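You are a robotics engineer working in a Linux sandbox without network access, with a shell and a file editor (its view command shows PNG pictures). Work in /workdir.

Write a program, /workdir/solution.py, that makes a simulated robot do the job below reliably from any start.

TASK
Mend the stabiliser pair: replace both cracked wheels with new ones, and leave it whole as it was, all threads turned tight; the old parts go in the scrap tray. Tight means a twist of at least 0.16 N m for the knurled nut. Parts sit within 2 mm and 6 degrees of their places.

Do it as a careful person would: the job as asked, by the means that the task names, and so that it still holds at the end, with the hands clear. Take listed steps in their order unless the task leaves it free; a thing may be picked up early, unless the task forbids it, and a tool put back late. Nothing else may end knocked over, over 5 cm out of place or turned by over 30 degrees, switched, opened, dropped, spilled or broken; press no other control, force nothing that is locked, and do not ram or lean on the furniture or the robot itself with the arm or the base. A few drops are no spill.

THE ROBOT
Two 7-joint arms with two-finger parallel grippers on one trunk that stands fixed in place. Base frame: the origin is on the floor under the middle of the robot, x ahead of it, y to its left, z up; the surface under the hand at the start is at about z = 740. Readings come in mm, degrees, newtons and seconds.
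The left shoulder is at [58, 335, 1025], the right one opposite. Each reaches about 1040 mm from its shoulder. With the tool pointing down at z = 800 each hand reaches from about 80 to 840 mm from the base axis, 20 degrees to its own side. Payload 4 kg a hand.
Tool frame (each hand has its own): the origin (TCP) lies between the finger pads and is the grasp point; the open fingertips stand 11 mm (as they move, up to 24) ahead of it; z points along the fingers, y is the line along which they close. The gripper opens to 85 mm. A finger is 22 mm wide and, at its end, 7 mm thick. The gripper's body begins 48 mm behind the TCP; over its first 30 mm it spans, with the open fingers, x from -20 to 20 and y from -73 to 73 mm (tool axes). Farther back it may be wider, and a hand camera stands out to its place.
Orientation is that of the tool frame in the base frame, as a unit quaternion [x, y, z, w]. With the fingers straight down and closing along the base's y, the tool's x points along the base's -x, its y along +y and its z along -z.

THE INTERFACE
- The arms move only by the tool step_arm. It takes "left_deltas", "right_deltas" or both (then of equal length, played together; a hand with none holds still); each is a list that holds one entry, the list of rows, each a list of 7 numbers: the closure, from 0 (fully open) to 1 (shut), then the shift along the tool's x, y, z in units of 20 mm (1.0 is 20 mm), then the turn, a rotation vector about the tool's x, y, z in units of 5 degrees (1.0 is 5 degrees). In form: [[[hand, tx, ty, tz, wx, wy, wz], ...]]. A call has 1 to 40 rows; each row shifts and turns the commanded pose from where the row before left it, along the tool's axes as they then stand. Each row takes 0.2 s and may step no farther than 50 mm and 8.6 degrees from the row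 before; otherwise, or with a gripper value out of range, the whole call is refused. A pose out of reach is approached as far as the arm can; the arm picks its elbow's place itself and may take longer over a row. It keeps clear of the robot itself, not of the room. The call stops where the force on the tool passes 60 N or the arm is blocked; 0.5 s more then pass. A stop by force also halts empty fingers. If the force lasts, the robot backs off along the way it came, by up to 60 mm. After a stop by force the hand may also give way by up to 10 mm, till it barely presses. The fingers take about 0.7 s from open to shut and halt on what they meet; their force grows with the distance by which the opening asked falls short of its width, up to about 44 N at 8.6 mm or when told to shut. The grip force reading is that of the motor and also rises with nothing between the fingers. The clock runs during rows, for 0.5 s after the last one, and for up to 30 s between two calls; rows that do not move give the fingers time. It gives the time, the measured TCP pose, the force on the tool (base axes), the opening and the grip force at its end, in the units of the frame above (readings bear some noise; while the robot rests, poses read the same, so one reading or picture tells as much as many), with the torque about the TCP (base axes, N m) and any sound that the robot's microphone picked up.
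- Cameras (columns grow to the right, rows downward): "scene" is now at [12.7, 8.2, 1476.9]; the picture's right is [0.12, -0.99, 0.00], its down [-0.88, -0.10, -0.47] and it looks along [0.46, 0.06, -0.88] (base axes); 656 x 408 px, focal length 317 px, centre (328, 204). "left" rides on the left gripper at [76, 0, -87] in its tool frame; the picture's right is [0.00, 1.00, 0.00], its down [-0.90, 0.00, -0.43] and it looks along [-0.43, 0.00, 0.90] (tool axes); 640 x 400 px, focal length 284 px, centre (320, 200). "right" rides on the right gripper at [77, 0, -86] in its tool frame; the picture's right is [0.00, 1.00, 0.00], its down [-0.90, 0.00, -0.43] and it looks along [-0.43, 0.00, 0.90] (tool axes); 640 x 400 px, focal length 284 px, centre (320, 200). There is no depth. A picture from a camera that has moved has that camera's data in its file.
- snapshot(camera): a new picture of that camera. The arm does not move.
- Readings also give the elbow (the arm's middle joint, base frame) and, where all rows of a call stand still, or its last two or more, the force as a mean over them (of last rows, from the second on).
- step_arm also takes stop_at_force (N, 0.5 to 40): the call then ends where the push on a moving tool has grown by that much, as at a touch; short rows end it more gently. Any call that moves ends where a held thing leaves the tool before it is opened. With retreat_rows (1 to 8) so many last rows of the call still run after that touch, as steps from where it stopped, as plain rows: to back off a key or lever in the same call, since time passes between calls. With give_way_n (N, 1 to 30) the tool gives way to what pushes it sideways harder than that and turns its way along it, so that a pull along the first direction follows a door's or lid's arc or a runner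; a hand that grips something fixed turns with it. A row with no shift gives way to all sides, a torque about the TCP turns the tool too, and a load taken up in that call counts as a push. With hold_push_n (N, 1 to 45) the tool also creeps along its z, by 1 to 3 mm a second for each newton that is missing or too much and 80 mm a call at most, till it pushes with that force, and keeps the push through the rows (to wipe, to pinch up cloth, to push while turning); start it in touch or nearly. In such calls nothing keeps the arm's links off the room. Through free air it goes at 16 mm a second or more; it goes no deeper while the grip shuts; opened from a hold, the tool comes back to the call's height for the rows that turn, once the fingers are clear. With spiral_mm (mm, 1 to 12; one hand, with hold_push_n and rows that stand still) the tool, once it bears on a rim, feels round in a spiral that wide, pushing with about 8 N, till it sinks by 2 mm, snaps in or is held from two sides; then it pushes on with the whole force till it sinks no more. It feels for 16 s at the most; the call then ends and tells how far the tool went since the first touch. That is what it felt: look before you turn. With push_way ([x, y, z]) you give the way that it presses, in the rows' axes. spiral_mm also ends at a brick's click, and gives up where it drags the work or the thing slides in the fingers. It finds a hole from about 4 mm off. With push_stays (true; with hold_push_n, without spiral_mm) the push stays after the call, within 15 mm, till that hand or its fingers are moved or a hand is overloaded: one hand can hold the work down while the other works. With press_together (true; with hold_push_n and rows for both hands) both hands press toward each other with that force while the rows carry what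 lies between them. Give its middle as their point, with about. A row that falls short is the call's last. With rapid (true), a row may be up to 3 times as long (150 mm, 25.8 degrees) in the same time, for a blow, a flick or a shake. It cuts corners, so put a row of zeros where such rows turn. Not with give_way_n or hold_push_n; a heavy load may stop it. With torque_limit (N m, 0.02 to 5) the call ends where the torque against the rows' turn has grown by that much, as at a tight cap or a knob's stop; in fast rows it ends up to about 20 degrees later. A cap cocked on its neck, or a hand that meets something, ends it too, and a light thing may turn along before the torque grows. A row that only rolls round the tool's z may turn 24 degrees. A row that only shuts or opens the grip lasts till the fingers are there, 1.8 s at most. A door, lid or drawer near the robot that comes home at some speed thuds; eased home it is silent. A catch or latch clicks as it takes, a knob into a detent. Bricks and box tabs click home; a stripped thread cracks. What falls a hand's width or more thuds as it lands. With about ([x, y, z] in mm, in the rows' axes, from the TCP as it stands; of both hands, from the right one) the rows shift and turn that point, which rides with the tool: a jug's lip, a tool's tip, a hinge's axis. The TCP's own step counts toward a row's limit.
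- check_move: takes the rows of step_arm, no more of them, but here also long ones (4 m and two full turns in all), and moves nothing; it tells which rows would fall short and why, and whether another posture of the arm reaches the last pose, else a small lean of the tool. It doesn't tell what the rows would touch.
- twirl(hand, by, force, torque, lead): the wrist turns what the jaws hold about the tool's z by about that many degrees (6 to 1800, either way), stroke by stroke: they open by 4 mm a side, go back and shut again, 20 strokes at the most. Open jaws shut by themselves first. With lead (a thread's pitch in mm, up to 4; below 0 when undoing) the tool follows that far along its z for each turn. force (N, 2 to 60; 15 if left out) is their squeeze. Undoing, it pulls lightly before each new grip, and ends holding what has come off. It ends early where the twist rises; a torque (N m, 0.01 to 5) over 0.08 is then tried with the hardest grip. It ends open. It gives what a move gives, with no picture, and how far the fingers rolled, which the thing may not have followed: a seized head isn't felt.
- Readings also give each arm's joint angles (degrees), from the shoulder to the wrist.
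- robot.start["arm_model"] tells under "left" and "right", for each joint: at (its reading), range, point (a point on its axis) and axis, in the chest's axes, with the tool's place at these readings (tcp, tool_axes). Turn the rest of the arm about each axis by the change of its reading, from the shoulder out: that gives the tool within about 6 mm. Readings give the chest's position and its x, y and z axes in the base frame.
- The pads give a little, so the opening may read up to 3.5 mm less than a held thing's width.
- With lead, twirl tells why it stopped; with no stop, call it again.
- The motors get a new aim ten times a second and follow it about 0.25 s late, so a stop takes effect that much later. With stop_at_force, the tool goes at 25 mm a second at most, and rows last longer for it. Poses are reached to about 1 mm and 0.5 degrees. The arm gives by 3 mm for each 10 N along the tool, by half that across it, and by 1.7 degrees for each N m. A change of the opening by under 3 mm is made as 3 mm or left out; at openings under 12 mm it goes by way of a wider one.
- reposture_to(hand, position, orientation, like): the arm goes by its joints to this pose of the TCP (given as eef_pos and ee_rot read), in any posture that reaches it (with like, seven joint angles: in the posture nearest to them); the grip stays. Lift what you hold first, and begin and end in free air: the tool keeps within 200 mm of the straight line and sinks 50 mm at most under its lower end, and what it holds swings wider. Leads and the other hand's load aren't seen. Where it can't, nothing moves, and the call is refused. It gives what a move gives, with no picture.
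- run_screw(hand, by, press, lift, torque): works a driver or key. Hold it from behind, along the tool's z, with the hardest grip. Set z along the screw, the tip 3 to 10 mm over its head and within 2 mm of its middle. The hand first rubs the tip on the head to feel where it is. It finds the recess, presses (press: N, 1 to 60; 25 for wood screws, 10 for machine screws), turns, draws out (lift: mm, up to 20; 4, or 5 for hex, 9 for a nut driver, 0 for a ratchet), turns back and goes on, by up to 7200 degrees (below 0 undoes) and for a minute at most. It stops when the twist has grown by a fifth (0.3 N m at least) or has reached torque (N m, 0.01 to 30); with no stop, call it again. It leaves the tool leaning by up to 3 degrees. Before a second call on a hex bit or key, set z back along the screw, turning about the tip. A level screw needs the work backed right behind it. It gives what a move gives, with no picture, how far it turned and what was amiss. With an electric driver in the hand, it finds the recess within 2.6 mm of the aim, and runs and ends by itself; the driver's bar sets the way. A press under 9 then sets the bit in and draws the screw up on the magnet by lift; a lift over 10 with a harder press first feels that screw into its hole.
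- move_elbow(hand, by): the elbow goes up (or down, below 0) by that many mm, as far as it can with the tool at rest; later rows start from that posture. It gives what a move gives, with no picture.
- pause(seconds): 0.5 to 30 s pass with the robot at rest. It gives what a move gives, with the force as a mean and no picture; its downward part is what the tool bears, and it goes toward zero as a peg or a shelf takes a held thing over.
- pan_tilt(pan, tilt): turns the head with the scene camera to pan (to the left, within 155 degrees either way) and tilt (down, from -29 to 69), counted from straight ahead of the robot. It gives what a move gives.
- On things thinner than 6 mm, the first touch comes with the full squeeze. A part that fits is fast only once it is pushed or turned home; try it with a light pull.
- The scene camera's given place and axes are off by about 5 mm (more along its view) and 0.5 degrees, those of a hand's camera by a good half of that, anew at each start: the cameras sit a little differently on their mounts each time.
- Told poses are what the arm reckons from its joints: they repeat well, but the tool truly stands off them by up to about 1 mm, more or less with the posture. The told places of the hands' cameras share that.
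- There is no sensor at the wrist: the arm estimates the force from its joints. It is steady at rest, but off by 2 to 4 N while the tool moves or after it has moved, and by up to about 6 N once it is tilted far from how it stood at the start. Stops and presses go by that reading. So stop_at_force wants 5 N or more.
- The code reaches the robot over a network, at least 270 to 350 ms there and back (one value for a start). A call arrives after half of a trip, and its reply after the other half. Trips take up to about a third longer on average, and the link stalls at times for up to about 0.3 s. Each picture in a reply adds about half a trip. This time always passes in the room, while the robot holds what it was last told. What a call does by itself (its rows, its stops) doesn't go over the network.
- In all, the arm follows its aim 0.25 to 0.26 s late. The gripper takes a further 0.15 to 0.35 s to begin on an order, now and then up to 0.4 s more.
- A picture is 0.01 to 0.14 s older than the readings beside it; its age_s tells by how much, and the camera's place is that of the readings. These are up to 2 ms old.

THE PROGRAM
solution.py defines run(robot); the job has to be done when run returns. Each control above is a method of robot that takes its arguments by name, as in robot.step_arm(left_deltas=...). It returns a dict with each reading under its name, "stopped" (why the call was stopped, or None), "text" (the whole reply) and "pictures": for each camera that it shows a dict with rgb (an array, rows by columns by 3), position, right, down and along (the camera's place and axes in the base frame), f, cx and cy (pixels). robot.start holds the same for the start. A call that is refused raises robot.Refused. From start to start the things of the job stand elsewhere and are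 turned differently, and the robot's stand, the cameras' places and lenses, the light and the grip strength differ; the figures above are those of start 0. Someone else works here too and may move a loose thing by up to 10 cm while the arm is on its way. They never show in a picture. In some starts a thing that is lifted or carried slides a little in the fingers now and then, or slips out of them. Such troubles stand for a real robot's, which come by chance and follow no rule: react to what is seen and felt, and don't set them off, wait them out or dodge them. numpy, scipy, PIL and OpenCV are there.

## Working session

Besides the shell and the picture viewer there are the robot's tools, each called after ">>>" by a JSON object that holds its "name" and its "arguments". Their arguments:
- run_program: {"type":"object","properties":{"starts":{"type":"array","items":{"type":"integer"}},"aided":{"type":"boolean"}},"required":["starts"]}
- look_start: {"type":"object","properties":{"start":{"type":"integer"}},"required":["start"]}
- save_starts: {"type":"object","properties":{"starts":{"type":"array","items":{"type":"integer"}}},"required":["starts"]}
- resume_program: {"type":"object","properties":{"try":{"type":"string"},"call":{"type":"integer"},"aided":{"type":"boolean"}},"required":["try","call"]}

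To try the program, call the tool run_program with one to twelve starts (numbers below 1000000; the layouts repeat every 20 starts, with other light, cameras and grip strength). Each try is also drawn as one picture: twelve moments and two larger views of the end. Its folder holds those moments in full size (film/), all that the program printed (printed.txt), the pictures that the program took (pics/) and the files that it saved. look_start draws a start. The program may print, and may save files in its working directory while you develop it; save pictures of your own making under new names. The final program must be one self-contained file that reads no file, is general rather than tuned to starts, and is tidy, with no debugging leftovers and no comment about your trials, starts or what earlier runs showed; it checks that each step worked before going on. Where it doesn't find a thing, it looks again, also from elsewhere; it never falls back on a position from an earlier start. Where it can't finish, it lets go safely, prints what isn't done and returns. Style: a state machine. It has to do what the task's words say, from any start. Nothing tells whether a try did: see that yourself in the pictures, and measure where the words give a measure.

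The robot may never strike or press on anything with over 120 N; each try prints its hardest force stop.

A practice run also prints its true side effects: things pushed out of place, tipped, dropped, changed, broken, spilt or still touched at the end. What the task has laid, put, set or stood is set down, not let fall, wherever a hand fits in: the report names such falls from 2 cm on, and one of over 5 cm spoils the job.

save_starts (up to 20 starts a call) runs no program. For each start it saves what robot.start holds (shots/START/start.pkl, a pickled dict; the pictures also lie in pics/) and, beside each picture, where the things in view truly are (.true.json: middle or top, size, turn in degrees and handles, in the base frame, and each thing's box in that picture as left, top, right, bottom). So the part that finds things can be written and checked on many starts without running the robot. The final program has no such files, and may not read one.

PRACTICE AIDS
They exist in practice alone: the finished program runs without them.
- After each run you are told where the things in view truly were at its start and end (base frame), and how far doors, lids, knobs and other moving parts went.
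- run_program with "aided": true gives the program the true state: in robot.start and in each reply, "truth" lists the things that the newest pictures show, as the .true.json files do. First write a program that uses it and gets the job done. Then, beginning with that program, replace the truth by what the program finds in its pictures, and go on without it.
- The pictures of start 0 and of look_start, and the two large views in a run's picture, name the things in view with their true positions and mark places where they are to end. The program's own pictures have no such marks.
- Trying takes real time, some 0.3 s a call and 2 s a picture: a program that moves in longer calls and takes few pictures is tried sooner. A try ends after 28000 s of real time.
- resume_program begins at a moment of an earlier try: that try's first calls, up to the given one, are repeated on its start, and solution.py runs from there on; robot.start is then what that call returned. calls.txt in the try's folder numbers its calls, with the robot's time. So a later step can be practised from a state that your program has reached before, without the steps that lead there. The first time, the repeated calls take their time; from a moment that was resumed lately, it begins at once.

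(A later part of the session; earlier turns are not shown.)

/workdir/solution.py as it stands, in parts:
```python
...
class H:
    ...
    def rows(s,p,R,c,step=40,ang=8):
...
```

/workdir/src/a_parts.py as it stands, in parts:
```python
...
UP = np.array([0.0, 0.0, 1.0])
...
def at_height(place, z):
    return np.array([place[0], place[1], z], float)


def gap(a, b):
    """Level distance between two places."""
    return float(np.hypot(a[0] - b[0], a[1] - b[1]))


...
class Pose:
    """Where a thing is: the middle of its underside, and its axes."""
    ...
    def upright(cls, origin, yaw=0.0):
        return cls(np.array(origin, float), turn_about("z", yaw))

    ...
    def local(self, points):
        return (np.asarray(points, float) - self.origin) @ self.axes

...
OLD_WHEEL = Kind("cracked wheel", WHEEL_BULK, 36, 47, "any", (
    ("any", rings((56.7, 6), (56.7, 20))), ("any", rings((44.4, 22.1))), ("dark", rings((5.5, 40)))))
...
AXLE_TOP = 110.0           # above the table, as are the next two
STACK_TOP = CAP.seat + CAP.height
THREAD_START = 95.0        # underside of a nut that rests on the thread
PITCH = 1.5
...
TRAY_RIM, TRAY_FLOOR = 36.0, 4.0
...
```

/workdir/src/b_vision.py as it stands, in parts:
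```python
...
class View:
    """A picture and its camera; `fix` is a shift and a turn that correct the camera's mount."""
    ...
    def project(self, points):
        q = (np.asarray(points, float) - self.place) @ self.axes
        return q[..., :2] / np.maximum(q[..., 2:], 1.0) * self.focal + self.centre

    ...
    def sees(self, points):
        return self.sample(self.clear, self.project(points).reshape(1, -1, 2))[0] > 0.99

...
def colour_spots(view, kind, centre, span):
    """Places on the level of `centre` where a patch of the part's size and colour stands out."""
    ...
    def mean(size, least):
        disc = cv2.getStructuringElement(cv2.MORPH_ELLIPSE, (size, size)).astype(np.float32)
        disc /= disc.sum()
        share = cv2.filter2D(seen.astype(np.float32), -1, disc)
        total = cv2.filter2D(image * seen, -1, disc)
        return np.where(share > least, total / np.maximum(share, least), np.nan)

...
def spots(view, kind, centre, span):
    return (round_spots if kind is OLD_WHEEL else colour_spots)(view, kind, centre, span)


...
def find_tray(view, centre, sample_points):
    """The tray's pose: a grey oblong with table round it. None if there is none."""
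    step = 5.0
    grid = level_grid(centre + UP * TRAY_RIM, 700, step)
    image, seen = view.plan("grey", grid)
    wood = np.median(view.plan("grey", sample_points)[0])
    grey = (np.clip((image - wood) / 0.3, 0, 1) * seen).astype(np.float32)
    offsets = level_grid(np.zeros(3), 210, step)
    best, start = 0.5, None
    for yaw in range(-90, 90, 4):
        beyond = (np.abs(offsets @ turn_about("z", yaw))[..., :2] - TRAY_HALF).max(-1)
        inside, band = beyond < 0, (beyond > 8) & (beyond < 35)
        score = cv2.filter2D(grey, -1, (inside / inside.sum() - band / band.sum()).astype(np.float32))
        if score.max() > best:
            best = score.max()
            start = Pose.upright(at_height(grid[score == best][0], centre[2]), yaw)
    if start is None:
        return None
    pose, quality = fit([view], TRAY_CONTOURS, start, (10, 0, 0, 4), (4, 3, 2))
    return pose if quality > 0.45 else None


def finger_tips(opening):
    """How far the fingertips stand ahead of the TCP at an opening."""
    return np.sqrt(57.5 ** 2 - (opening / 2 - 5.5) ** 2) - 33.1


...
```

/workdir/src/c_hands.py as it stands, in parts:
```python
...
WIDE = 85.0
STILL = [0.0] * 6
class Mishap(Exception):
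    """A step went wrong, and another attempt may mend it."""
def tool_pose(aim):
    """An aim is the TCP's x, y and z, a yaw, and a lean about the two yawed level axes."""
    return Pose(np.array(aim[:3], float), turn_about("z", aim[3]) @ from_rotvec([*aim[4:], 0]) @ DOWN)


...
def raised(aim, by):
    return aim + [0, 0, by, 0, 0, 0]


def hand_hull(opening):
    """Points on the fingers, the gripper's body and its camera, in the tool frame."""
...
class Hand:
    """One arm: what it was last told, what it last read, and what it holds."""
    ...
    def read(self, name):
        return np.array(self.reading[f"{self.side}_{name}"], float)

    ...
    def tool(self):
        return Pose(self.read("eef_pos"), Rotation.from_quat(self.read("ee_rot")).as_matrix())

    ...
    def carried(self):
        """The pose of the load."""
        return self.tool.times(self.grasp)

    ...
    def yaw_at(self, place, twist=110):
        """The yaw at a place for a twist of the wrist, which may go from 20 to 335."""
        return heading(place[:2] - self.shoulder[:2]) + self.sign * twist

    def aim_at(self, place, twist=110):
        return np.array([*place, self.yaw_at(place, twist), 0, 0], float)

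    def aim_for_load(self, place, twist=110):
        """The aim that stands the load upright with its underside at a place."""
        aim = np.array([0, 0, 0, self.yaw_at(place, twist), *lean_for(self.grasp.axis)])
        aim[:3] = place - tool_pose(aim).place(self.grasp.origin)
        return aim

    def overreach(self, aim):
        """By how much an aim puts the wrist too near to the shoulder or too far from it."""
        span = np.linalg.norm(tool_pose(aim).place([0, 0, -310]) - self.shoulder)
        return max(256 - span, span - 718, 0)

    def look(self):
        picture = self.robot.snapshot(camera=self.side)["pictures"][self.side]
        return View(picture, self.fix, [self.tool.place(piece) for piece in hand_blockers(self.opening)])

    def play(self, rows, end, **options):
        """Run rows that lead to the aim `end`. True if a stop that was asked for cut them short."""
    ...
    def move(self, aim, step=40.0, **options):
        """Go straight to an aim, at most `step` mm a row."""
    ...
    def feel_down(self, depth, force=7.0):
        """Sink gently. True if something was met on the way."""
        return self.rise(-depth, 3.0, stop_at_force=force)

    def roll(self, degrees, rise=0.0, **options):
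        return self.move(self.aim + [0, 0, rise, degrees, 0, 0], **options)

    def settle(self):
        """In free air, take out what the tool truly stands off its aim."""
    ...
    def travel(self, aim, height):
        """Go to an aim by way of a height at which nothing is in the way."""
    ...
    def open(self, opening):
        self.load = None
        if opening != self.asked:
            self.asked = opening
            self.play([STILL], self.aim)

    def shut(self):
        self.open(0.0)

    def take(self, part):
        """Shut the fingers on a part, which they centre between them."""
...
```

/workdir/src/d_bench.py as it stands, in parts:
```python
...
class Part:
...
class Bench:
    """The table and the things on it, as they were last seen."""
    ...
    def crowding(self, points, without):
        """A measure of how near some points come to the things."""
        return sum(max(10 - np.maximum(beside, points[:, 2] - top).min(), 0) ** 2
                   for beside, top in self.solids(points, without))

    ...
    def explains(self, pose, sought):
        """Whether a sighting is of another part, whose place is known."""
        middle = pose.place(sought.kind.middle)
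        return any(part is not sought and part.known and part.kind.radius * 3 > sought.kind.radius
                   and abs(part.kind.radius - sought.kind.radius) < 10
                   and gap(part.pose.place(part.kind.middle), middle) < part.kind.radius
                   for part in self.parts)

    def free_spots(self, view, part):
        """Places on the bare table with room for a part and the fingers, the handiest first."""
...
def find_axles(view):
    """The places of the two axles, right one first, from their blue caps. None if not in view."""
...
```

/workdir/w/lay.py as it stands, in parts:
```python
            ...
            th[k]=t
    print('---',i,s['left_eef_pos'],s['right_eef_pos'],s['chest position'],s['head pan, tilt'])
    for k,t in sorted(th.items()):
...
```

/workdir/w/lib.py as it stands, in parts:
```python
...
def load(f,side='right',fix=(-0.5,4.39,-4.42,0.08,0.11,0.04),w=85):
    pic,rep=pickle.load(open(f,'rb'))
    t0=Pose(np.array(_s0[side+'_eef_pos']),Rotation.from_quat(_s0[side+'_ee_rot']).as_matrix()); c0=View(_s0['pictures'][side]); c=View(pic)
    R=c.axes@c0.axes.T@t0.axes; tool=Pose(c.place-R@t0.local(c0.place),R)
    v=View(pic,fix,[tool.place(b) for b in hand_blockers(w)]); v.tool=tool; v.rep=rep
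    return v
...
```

```bash
cd /workdir && sed -i 's/return pose if quality > 0.45 else None/return pose if quality > 0.4 else None/' src/b_vision.py && cat > src/e_job.py <<'E'


# ---------------------------------------------------------------- the job

class State(Enum):
    SURVEY = auto()
    CALIBRATE = auto()
    CHOOSE = auto()
    FIND = auto()
    GRIP = auto()
    UNSCREW = auto()
    LIFT = auto()
    PARK = auto()
    SCRAP = auto()
    SLIDE_ON = auto()
    TIGHTEN = auto()
    PRESS = auto()
    RECOVER = auto()
    INSPECT = auto()
    FINISH = auto()
    DONE = auto()


@dataclass
class Step:
    part: Part
    goal: State

    def __str__(self):
        verb = {State.PARK: "take off", State.SCRAP: "scrap", State.SLIDE_ON: "fit"}[self.goal]
        return f"{verb} the {self.part}"


class Job:
    """The state machine: each state is a method that returns the next state."""

    ATTEMPTS = 8
    CARRY = 128.0             # above the table, for the underside of a load or for the fingertips
    STROKE = 300.0
    RUN_DOWN_TWIST = 0.4
    FINAL_TWIST = 0.35

    def __init__(self, robot):
        self.robot = robot
        self.left, self.right = Hand(robot, "left"), Hand(robot, "right")
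        self.hand = self.right
        self.head = robot.start["head pan, tilt"]
        self.scene_fix = np.zeros(6)
        self.bench = None
        self.steps = []
        self.mishaps = 0
        self.resume = State.SURVEY

    def run(self, state=State.SURVEY):
        while state is not State.DONE:
            try:
                state = getattr(self, state.name.lower())()
            except (Mishap, self.robot.Refused) as mishap:
                print(f"{state.name}: {mishap}")
                self.mishaps += 1
                if state is State.FINISH:
                    state = State.DONE
                else:
                    state = State.RECOVER if self.mishaps < self.ATTEMPTS else State.FINISH
        self.report()

    def report(self):
        if not self.bench:
            print("Not done: the stabiliser pair was not found.")
        for step in self.steps:
            print(f"Not done: {step}.")

    @property
    def part(self):
        return self.steps[0].part

    def step_done(self):
        self.steps.pop(0)
        self.mishaps = 0
        return State.CHOOSE

    # -- getting about

    def go(self, aim):
        """Take the working hand to an aim, over the parts and in front of the leaflet."""
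        hand, frame = self.hand, self.bench.frame
        height = self.bench.table + self.CARRY + (hand.load.kind.grip if hand.load else 24)
        if gap(hand.aim, aim) > 120:
            for end in (hand.aim, aim):
                depth = frame.local(end[:3])[0]
                if depth > 130:
                    corner = at_height(end[:3] - frame.axes[:, 0] * (depth - 90), height)
                    hand.travel(np.append(corner, end[3:]), height)
        hand.travel(aim, height)

    def rest(self, hand):
        aim = hand.aim_at(np.array([330.0, 470.0 * hand.sign, 1080.0]), 130)
        hand.travel(aim, aim[2])

    def use(self, hand):
        """Make a hand the working one, with the other one out of its way."""
        if hand is not self.hand:
            self.rest(self.hand)
            self.hand = hand

    def roomiest(self, aims, opening):
        """Of some aims, the one that leaves the hand most room and the arm most at ease."""
        hand, hull = self.hand, hand_hull(opening)
        return min(aims, key=lambda aim: (
            self.bench.crowding(tool_pose(aim).place(hull), self.part) + 100 * hand.overreach(aim)
            + abs(aim[3] - hand.yaw_at(aim)) / 20 + np.abs(aim[4:]).sum()))

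    def grip_aim(self, pose, twist, lean=0.0):
        aim = self.hand.aim_at(pose.origin, twist)
        aim[5] = lean
        kind = self.part.kind
        tips = pose.origin + UP * (kind.grip - 24 + 11 * abs(np.sin(np.radians(lean))))
        aim[:3] = tips - tool_pose(aim).axis * 24 - at_height(tool_pose(aim).axis, 0) * -5
        return aim

    # -- looking

    def scene_view(self):
        return View(self.robot.snapshot(camera="scene")["pictures"]["scene"], self.scene_fix)

    def scene_views(self):
        """Views of the scene camera, straight on first and then with the head turned."""
        pan, tilt = self.head
        for turn, nod in ((0, 0), (25, -6), (-25, -6), (0, -15)):
            self.robot.pan_tilt(pan=pan + turn, tilt=tilt + nod)
            yield self.scene_view()

    def sight(self, part, view, around, span):
        """The pose of an upright part on the table, the nearest to a place. None if there is none."""
        kind, found = part.kind, []
        for spot in spots(view, kind, at_height(around, self.bench.table) + kind.middle, span)[:6]:
            pose, quality = fit([view], kind.contours, Pose.upright(spot - kind.middle), (5, 0, 0, 0))
            if quality > 0.6 and not self.bench.explains(pose, part):
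                found.append(pose)
        return min(found, key=lambda pose: gap(pose.origin, around), default=None)

    def seen_at(self, pose, view, slack=(2, 2, 0, 0)):
        """The present part's pose, if the view shows it about where it should be."""
        kind = self.part.kind
        seen, quality = fit([view], kind.contours[:2 if kind is OLD_WHEEL else 1], pose, slack, (4, 2, 2))
        return seen if quality > 0.45 else None

    # -- states

    def survey(self):
        """Find the axles, the new wheels and the tray, and list the steps."""
        for hand in (self.left, self.right):
            self.rest(hand)
        for view in self.scene_views():
            caps = find_axles(view)
            if caps:
                break
        else:
            raise Mishap("the axles are not in view")
        self.first_view = view
        bench = self.bench = Bench(*caps)
        bench.parts += [Part(NEW_WHEEL, axle, None, False, False) for axle in bench.axles]
        self.steps = [Step(bench.part(kind, axle), State.SCRAP if kind is OLD_WHEEL else State.PARK)
                      for axle in bench.axles for kind in (CAP, NUT, COLLAR, OLD_WHEEL)]
        self.steps += [Step(bench.part(kind, axle), State.SLIDE_ON)
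                       for kind in (NEW_WHEEL, COLLAR, NUT, CAP) for axle in bench.axles]
        self.resume = State.CALIBRATE
        return State.CALIBRATE

    def calibrate(self):
        """Tie all three cameras to the caps, whose height is felt; then place the loose things."""
        bench = self.bench
        caps = np.array([bench.seat(axle, CAP).place(CAP.middle) for axle in bench.axles])
        pixels = self.first_view.project(caps)
        for hand in (self.left, self.right):
            self.use(hand)
            caps = self.calibrate_hand(caps)
        for axle, cap in zip(bench.axles, caps):
            axle.place = cap
        for part in bench.parts:
            if part.mounted:
                part.pose = bench.seat(part.axle, part.kind)
        sightings = [(self.first_view, k, pixel) for k, pixel in enumerate(pixels)]
        self.scene_fix = fit_mount(sightings, caps, (0.1, 0.1), (5, 0.5))[0]
        self.rest(self.hand)
        self.locate_tray()
        self.locate_new_wheels()
        self.resume = State.CHOOSE
        return State.CHOOSE

    def calibrate_hand(self, caps):
        hand, bench = self.hand, self.bench
        hand.open(WIDE)
        middle, sightings = caps.mean(0), []
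        for place, rise, twist in ((middle, 120, 290), (middle, 60, 215), (middle, 120, 140),
                                   (middle, 60, 65), (caps[1], 50, 110), (caps[0], 50, 110)):
            self.go(hand.aim_at(place + UP * rise, twist))
            view = hand.look()
            for k, cap in enumerate(caps):
                for spot in colour_spots(view, CAP, cap, 60)[:1]:
                    pose, quality = fit([view], CAP.contours, Pose.upright(spot - CAP.middle), (5, 4, 0, 0))
                    if quality > 0.6 and view.sees(pose.place(CAP.contours[0][1])).all():
                        sightings.append((view, k, view.project(pose.place(CAP.middle))))
        if len(sightings) < 7:
            raise Mishap(f"the {hand.side} camera does not see the caps well")
        _, caps, _ = fit_mount(sightings, caps, (30, 10), (4, 0.4))
        for axle, cap in zip(bench.axles, caps):
            axle.reckoned[hand.side] = cap
            axle.cap_touch[hand.side] = self.touch_cap(axle)
        touches = [axle.cap_touch[hand.side] for axle in bench.axles]
        bench.table = np.mean(touches) - finger_tips(0) - STACK_TOP
        caps[:, 2] = bench.table + CAP.seat + CAP.middle[2]
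        hand.fix, caps, miss = fit_mount(sightings, caps, (30, 0.2), (4, 0.4))
        if miss > 2.5:
            raise Mishap(f"the views of the {hand.side} camera disagree")
        for axle, cap in zip(bench.axles, caps):
            axle.reckoned[hand.side] = cap
        return caps

    def touch_cap(self, axle, force=6.0):
        """Press on a fitted cap with shut fingers, and give the TCP's height as they touch it."""
        hand = self.hand
        hand.shut()
        self.go(hand.aim_at(at_height(axle.reckoned[hand.side], self.bench.table + STACK_TOP + 40)))
        if not hand.feel_down(32, force):
            raise Mishap(f"there is no cap on the {axle.name} axle")
        return hand.tool.origin[2]

    def locate_tray(self):
        for view in self.scene_views():
            tray = find_tray(view, self.bench.frame.origin, self.bench.bare_points)
            if tray:
                self.bench.tray = tray
                return
        raise Mishap("the scrap tray is not in view")

    def locate_new_wheels(self):
        bench = self.bench
        wheels = [bench.part(NEW_WHEEL, axle) for axle in bench.axles]
        for view in self.scene_views():
            for wheel in wheels:
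                if not wheel.known:
                    pose = self.sight(wheel, view, bench.frame.origin, 700)
                    wheel.pose, wheel.known = pose, pose is not None
            if all(wheel.known for wheel in wheels):
                return
        raise Mishap("the new wheels are not in view")

    def choose(self):
        if not self.steps:
            return State.INSPECT
        self.use(self.left if self.part.kind is NEW_WHEEL else self.right)
        if self.part.mounted and self.part.known:
            self.part.pose = self.bench.seat(self.part.axle, self.part.kind, self.hand.side)
            return State.GRIP
        return State.FIND

    def find(self):
        """Look for the part from above where it was last, then from elsewhere."""
        hand, part = self.hand, self.part
        hand.open(WIDE)
        around = part.pose.origin
        for rise, twist in ((155, 110), (230, 240)):
            self.go(hand.aim_at(at_height(around, self.bench.table + rise), twist))
            pose = self.sight(part, hand.look(), around, rise + 30)
            if pose:
                part.pose, part.known, part.mounted = pose, True, False
                return State.GRIP
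        raise Mishap(f"the {part} is not in view")

    def grip(self):
        hand, part = self.hand, self.part
        opening = part.kind.width + 20
        aim = self.roomiest([self.grip_aim(part.pose, twist, lean)
                             for twist in range(35, 326, 15) for lean in (0, -12, 12)], opening)
        hand.open(opening)
        self.go(raised(aim, 30))
        if hand.feel_down(30):
            part.known = False
            raise Mishap(f"the fingers met something by the {part}")
        if not part.mounted:
            seen = self.seen_at(part.pose, hand.look(), (4, 0, 0, 0))
            if not seen:
                part.known = False
                raise Mishap(f"the {part} is no longer there")
            hand.move(hand.aim + np.append(seen.origin - part.pose.origin, [0, 0, 0]))
            part.pose = seen
        hand.settle()
        if part.kind is NUT and part.mounted:
            return State.UNSCREW
        hand.take(part)
        return State.LIFT

    def regrip_nut(self, yaw):
        """Open, roll the wrist to a yaw and take the nut again."""
        hand, nut = self.hand, self.part
        hand.open(NUT.width + 13)
        hand.roll(yaw - hand.aim[3])
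        hand.move(np.array([*nut.pose.place(UP * NUT.grip), yaw, 0, 0]))
        hand.settle()
        hand.take(nut)

    def unscrew(self):
        """Undo the nut stroke by stroke, until it follows a light pull."""
        hand, nut = self.hand, self.part
        lead = PITCH * self.STROKE / 360
        for _ in range(14):
            self.regrip_nut(hand.yaw_at(nut.pose.origin, 175) - self.STROKE / 2)
            hand.roll(self.STROKE, lead)
            nut.pose.origin[2] = min(nut.pose.origin[2] + lead, self.bench.table + THREAD_START)
            before = hand.tool.origin[2]
            hand.rise(4.0)
            if hand.tool.origin[2] > before + 2.5:
                return State.LIFT
            hand.rise(-4.0)
        raise Mishap(f"the {nut} does not come off")

    def lift(self):
        hand, part = self.hand, self.part
        if part.mounted:
            rise = self.bench.table + AXLE_TOP + 8 - hand.carried.origin[2]
            if part.kind is CAP:
                hand.rise(rise + 6, 3.0)
            elif hand.rise(rise, 5.0, stop_at_force=25):
                raise Mishap(f"the {part} sticks on its axle")
        else:
            hand.rise(15, 8.0)
        part.mounted = False
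        return self.steps[0].goal

    def set_down(self, place):
        """Stand the load on a place and let go of it."""
        hand, part = self.hand, self.hand.load
        opening = part.kind.width + 16
        aim = self.roomiest([hand.aim_for_load(place, twist) for twist in range(35, 326, 15)], opening)
        self.go(raised(aim, 42))
        if not hand.feel_down(50) or hand.carried.origin[2] > place[2] + 9:
            raise Mishap(f"the {part} does not land where it should")
        part.pose = Pose.upright(at_height(hand.carried.origin, place[2]))
        hand.open(opening)
        hand.rise(45, 15.0)

    def park(self):
        hand = self.hand
        for view in self.scene_views():
            for place in self.bench.free_spots(view, hand.load):
                if not hand.overreach(hand.aim_for_load(place)):
                    self.set_down(place)
                    return self.step_done() if self.steps[0].goal is State.PARK else State.CHOOSE
        raise Mishap("there is no room on the table")

    def scrap(self):
        hand, bench, wheel = self.hand, self.bench, self.part
        others = [part.pose.origin for part in bench.parts if part.kind is OLD_WHEEL and part is not wheel]
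        slots = [bench.tray.place([along, 0, TRAY_FLOOR]) for along in (-67, 67)]
        slots = [slot for slot in slots if gap(slot, others[0]) > 2 * OLD_WHEEL.radius]
        self.set_down(max(slots, key=lambda slot: slot[0]))
        if not self.seen_at(wheel.pose, hand.look(), (5, 2, 0, 0)):
            wheel.known = False
            raise Mishap(f"the {wheel} does not lie in the tray")
        return self.step_done()

    def slide_on(self):
        """Put the load over its axle and let it down till it bears."""
        hand, part, table = self.hand, self.part, self.bench.table
        seat = self.bench.seat(part.axle, part.kind, hand.side)
        rest = table + (THREAD_START if part.kind is NUT else part.kind.seat)
        self.go(hand.aim_for_load(at_height(seat.origin, table + AXLE_TOP + 9)))
        hand.settle()
        for _ in range(2):
            hand.feel_down(hand.carried.origin[2] - rest + 5)
            if hand.carried.origin[2] < rest + 6:
                break
            hand.play([STILL] * 3, hand.aim, hold_push_n=8, spiral_mm=4)
        if hand.carried.origin[2] > rest + 6:
            raise Mishap(f"the {part} does not go on")
        part.pose, part.mounted = Pose.upright(at_height(seat.origin, rest)), True
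        if part.kind is NUT:
            return State.TIGHTEN
        if part.kind is CAP:
            return State.PRESS
        return self.leave_fitted()

    def leave_fitted(self):
        """Let go of a part on its axle, and see that it sits on its seat."""
        hand, part = self.hand, self.part
        seat = self.bench.seat(part.axle, part.kind, hand.side)
        hand.open(part.kind.width + 20)
        hand.rise(seat.origin[2] + part.kind.height + 50 - hand.aim[2], 15.0)
        seen = self.seen_at(seat, hand.look())
        if not seen or np.linalg.norm(seen.origin - seat.origin) > 4:
            part.known = False
            raise Mishap(f"the {part} is not on its seat")
        part.pose = seat
        return self.step_done()

    def tighten(self):
        """Run the nut down stroke by stroke, and turn it tight."""
        hand, nut = self.hand, self.part
        lead = PITCH * self.STROKE / 360
        start = hand.yaw_at(nut.pose.origin, 175) + self.STROKE / 2
        for _ in range(12):
            self.regrip_nut(start)
            hand.rise(-1.2)
            stopped = hand.roll(-self.STROKE, -lead, torque_limit=self.RUN_DOWN_TWIST)
            nut.pose.origin[2] = max(nut.pose.origin[2] - PITCH * (start - hand.aim[3]) / 360,
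                                     self.bench.table + NUT.seat)
            if stopped:
                return self.leave_fitted()
        raise Mishap(f"the {nut} does not get tight")

    def press(self):
        """Push the cap home, and feel that it stands as high as it stood before."""
        hand, cap = self.hand, self.part
        hand.feel_down(16, 20)
        hand.open(CAP.width + 20)
        for force in (20, 40):
            hand.rise(30, 15.0)
            self.touch_cap(cap.axle, force)
            hand.rise(8)
            if self.touch_cap(cap.axle) < cap.axle.cap_touch[hand.side] + 0.6:
                hand.rise(8)
                return self.leave_fitted()
        raise Mishap(f"the {cap} does not go home")

    def recover(self):
        hand = self.hand
        if hand.load and not hand.load.mounted:
            hand.rise(10, 5.0)
            return State.PARK
        if hand.asked < WIDE:
            hand.open(max(hand.asked, self.part.kind.width + 16) if self.steps else WIDE)
        return self.resume

    def inspect(self):
        return State.FINISH

    def finish(self):
        self.rest(self.hand)
        return State.DONE


def run(robot):
    Job(robot).run()
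E
cat > src/z_dev.py <<'E'


# ================================================================ practice only
import builtins, pickle, time, traceback
_log = open("log.txt", "w")
def log(*a): builtins.print(*a, file=_log, flush=True)
def print(*a): log("PRINT", *a); builtins.print(*a)
def r1(v): return [round(float(x), 1) for x in v]
class Spy:
    def __init__(s, robot): s.r = robot; s.start = robot.start; s.Refused = robot.Refused; s.n = 0; s.t = 0; s.truth = []
    def __getattr__(s, name):
        def call(**k):
            rep = getattr(s.r, name)(**k); s.n += 1; s.t = rep.get("time_s", s.t); s.rep = rep
            extra = [x[:200] for x in rep["text"].split("\n") if not x.startswith(("left_", "right_", "chest", "head", "time_s", "truth", "stopped in", "stops so", "picture"))]
            if name == "step_arm":
                d = "left" if "left_deltas" in k else "right"; rows = np.array(k[d + "_deltas"][0])
                opts = {a: b for a, b in k.items() if not a.endswith("deltas")}
                log(f" {s.n} t{s.t:.0f} {d[0]} n{len(rows)} c{rows[0,0]:.2f} d{r1(rows[:,1:4].sum(0)*20)} w{rows[:,6].sum()*5:.0f}", opts or "", "p", rep[d + "_eef_pos"], "F", rep[d + "_wrist_force"], "T", rep[d + "_torque"][2], "o", rep[d + "_grip_width"], "q7", rep[d + "_joint angles"][6], (rep["stopped"] or "")[:60], extra or "")
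            else:
                log(f" {s.n} t{s.t:.0f} {name}", k)
            if "truth" in rep and name == "snapshot":
                t = rep["truth"]; s.truth = t["things"] if isinstance(t, dict) else t
            return rep
        return call
_look = Hand.look
def look(self):
    v = _look(self); spy = self.robot
    with open("views.pkl", "ab") as f: pickle.dump((spy.n, self.side, self.fix, self.tool.origin, self.tool.axes, self.opening, spy.truth), f)
    return v
Hand.look = look
_fit = fit
def fit(views, contours, start, slack, reaches=(7, 4, 2, 2)):
    p, q = _fit(views, contours, start, slack, reaches)
    if q > 0.3 or slack[0] < 5: log("    fit", contours[0][0], r1(start.origin), "->", r1(p.origin), "tilt", round(p.tilt), "q", round(q, 2))
    return p, q
_fit_mount = fit_mount
def fit_mount(*a):
    r = _fit_mount(*a); log("    mount", len(a[0]), np.round(r[0], 2), np.round(r[1], 2).tolist(), round(r[2], 2)); return r
def _wrap(name):
    f = getattr(Job, name)
    def g(self):
        log("==", name.upper(), self.steps[0] if self.steps else "", "t", self.robot.t)
        try:
            with open(f"state_{self.robot.n}.pkl", "wb") as o: pickle.dump(_plain(self, name), o)
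        except Exception as e: log("nosave", e)
        return f(self)
    setattr(Job, name, g)
def _plain(job, name): return name
for _s in State:
    if _s is not State.DONE: _wrap(_s.name.lower())
def run(robot):
    job = Job(Spy(robot))
    try:
        job.run()
    except Exception:
        log(traceback.format_exc()); builtins.print(traceback.format_exc()[-600:])
    builtins.print("end t", job.robot.t, "calls", job.robot.n)
E
python - <<'E'
s=open('/workdir/src/z_dev.py').read()
s=s.replace('''        try:
            with open(f"state_{self.robot.n}.pkl", "wb") as o: pickle.dump(_plain(self, name), o)
        except Exception as e: log("nosave", e)
''','').replace("def _plain(job, name): return name\n","")
open('/workdir/src/z_dev.py','w').write(s)
E
cat > build.sh <<'E'
#!/bin/bash
# build.sh [extra files]: concatenates the sources into solution.py
cd /workdir; cat src/a_parts.py src/b_vision.py src/c_hands.py src/d_bench.py src/e_job.py "$@" > solution.py; python -m py_compile solution.py && wc -l solution.py
E
chmod +x build.sh
cat > w/x1.py <<'E'

def run(robot):
    spy=Spy(robot); job=Job(spy)
    def tr(name):
        job.hand.look(); log('   TRUTH',[(t['centre'],t['yaw'],t['tilt']) for t in spy.truth if t['name']==name and gap(t['centre'],job.hand.aim)<60])
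    try:
        job.survey(); job.calibrate(); job.choose(); job.grip(); job.lift()
        h=job.hand; cap=job.part
        # cap refit
        seat=job.bench.seat(cap.axle,CAP,'right')
        job.go(h.aim_for_load(at_height(seat.origin,job.bench.table+119))); h.settle()
        for i in range(14):
            h.rise(-2); log('   under',h.carried.origin[2]-job.bench.table)
            if h.read('wrist_force')[2]>25: break
        tr('end cap')
        h.open(42); h.rise(30); tr('end cap')
        log('touch',job.touch_cap(cap.axle),cap.axle.cap_touch); h.rise(8); job.touch_cap(cap.axle,30); h.rise(8); log('touch',job.touch_cap(cap.axle)); h.rise(10); tr('end cap')
        cap.mounted=True; job.choose(); job.grip(); job.lift(); job.park()
        job.choose(); job.grip()
        nut=job.part; job.regrip_nut(h.yaw_at(nut.pose.origin,130))
        for i in range(6): h.roll(5)
        h.roll(60); tr('knurled nut')
        for i in range(60):
            h.roll(-5)
            if i%10==9: tr('knurled nut')
    except Exception:
        log(traceback.format_exc())
E
./build.sh src/z_dev.py w/x1.py
```

```text
1209 solution.py
```

>>> {"name": "run_program", "arguments": {"starts": [2], "aided": true}}

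```text
start 2: the program ran to its end; ended at 257 s after 188 calls; force stops 0; side effects: stab nut1 is still touched; picture: runs/009_start2/film.png
truly, at the start (base frame, mm): new red wheel middle [371.0, 270.0, 760.0], turned 176.0 degrees; axle collar middle [495.0, 85.0, 821.0], turned -90.0 degrees; new red wheel middle [608.0, 271.0, 760.0], turned 60.0 degrees; axle collar middle [495.0, -85.0, 821.0], turned -90.0 degrees; knurled nut middle [495.0, 85.0, 832.0], turned -90.0 degrees; end cap middle [495.0, 85.0, 848.0], turned -90.0 degrees; knurled nut middle [495.0, -85.0, 832.0], turned -90.0 degrees; end cap middle [495.0, -85.0, 848.0], turned -90.0 degrees; cracked wheel middle [495.0, 85.0, 796.0], turned -90.0 degrees; cracked wheel middle [495.0, -85.0, 796.0], turned -90.0 degrees; scrap tray top [515.0, -302.0, 744.0], turned -78.0 degrees; scrap tray middle [515.0, -302.0, 758.0], turned -78.0 degrees; leaflet middle [843.0, -1.0, 873.0], turned -80.0 degrees
truly, at the end (base frame, mm): new red wheel middle [371.0, 270.0, 760.0], turned 176.0 degrees; axle collar middle [495.0, 85.0, 821.0], turned -90.0 degrees; new red wheel middle [608.0, 271.0, 760.0], turned 60.0 degrees; axle collar middle [495.0, -85.0, 821.0], turned -90.0 degrees; knurled nut middle [495.0, 85.0, 832.0], turned -90.0 degrees; end cap middle [495.0, 85.0, 848.0], turned -90.0 degrees; knurled nut middle [495.0, -85.0, 832.0], turned -90.0 degrees; end cap middle [374.0, -90.0, 749.0], turned -97.0 degrees; cracked wheel middle [495.0, 85.0, 796.0], turned -90.0 degrees; cracked wheel middle [495.0, -85.0, 796.0], turned -90.0 degrees; scrap tray top [515.0, -302.0, 744.0], turned -78.0 degrees; scrap tray middle [515.0, -302.0, 758.0], turned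 -78.0 degrees; leaflet middle [843.0, -1.0, 873.0], turned -80.0 degrees
```

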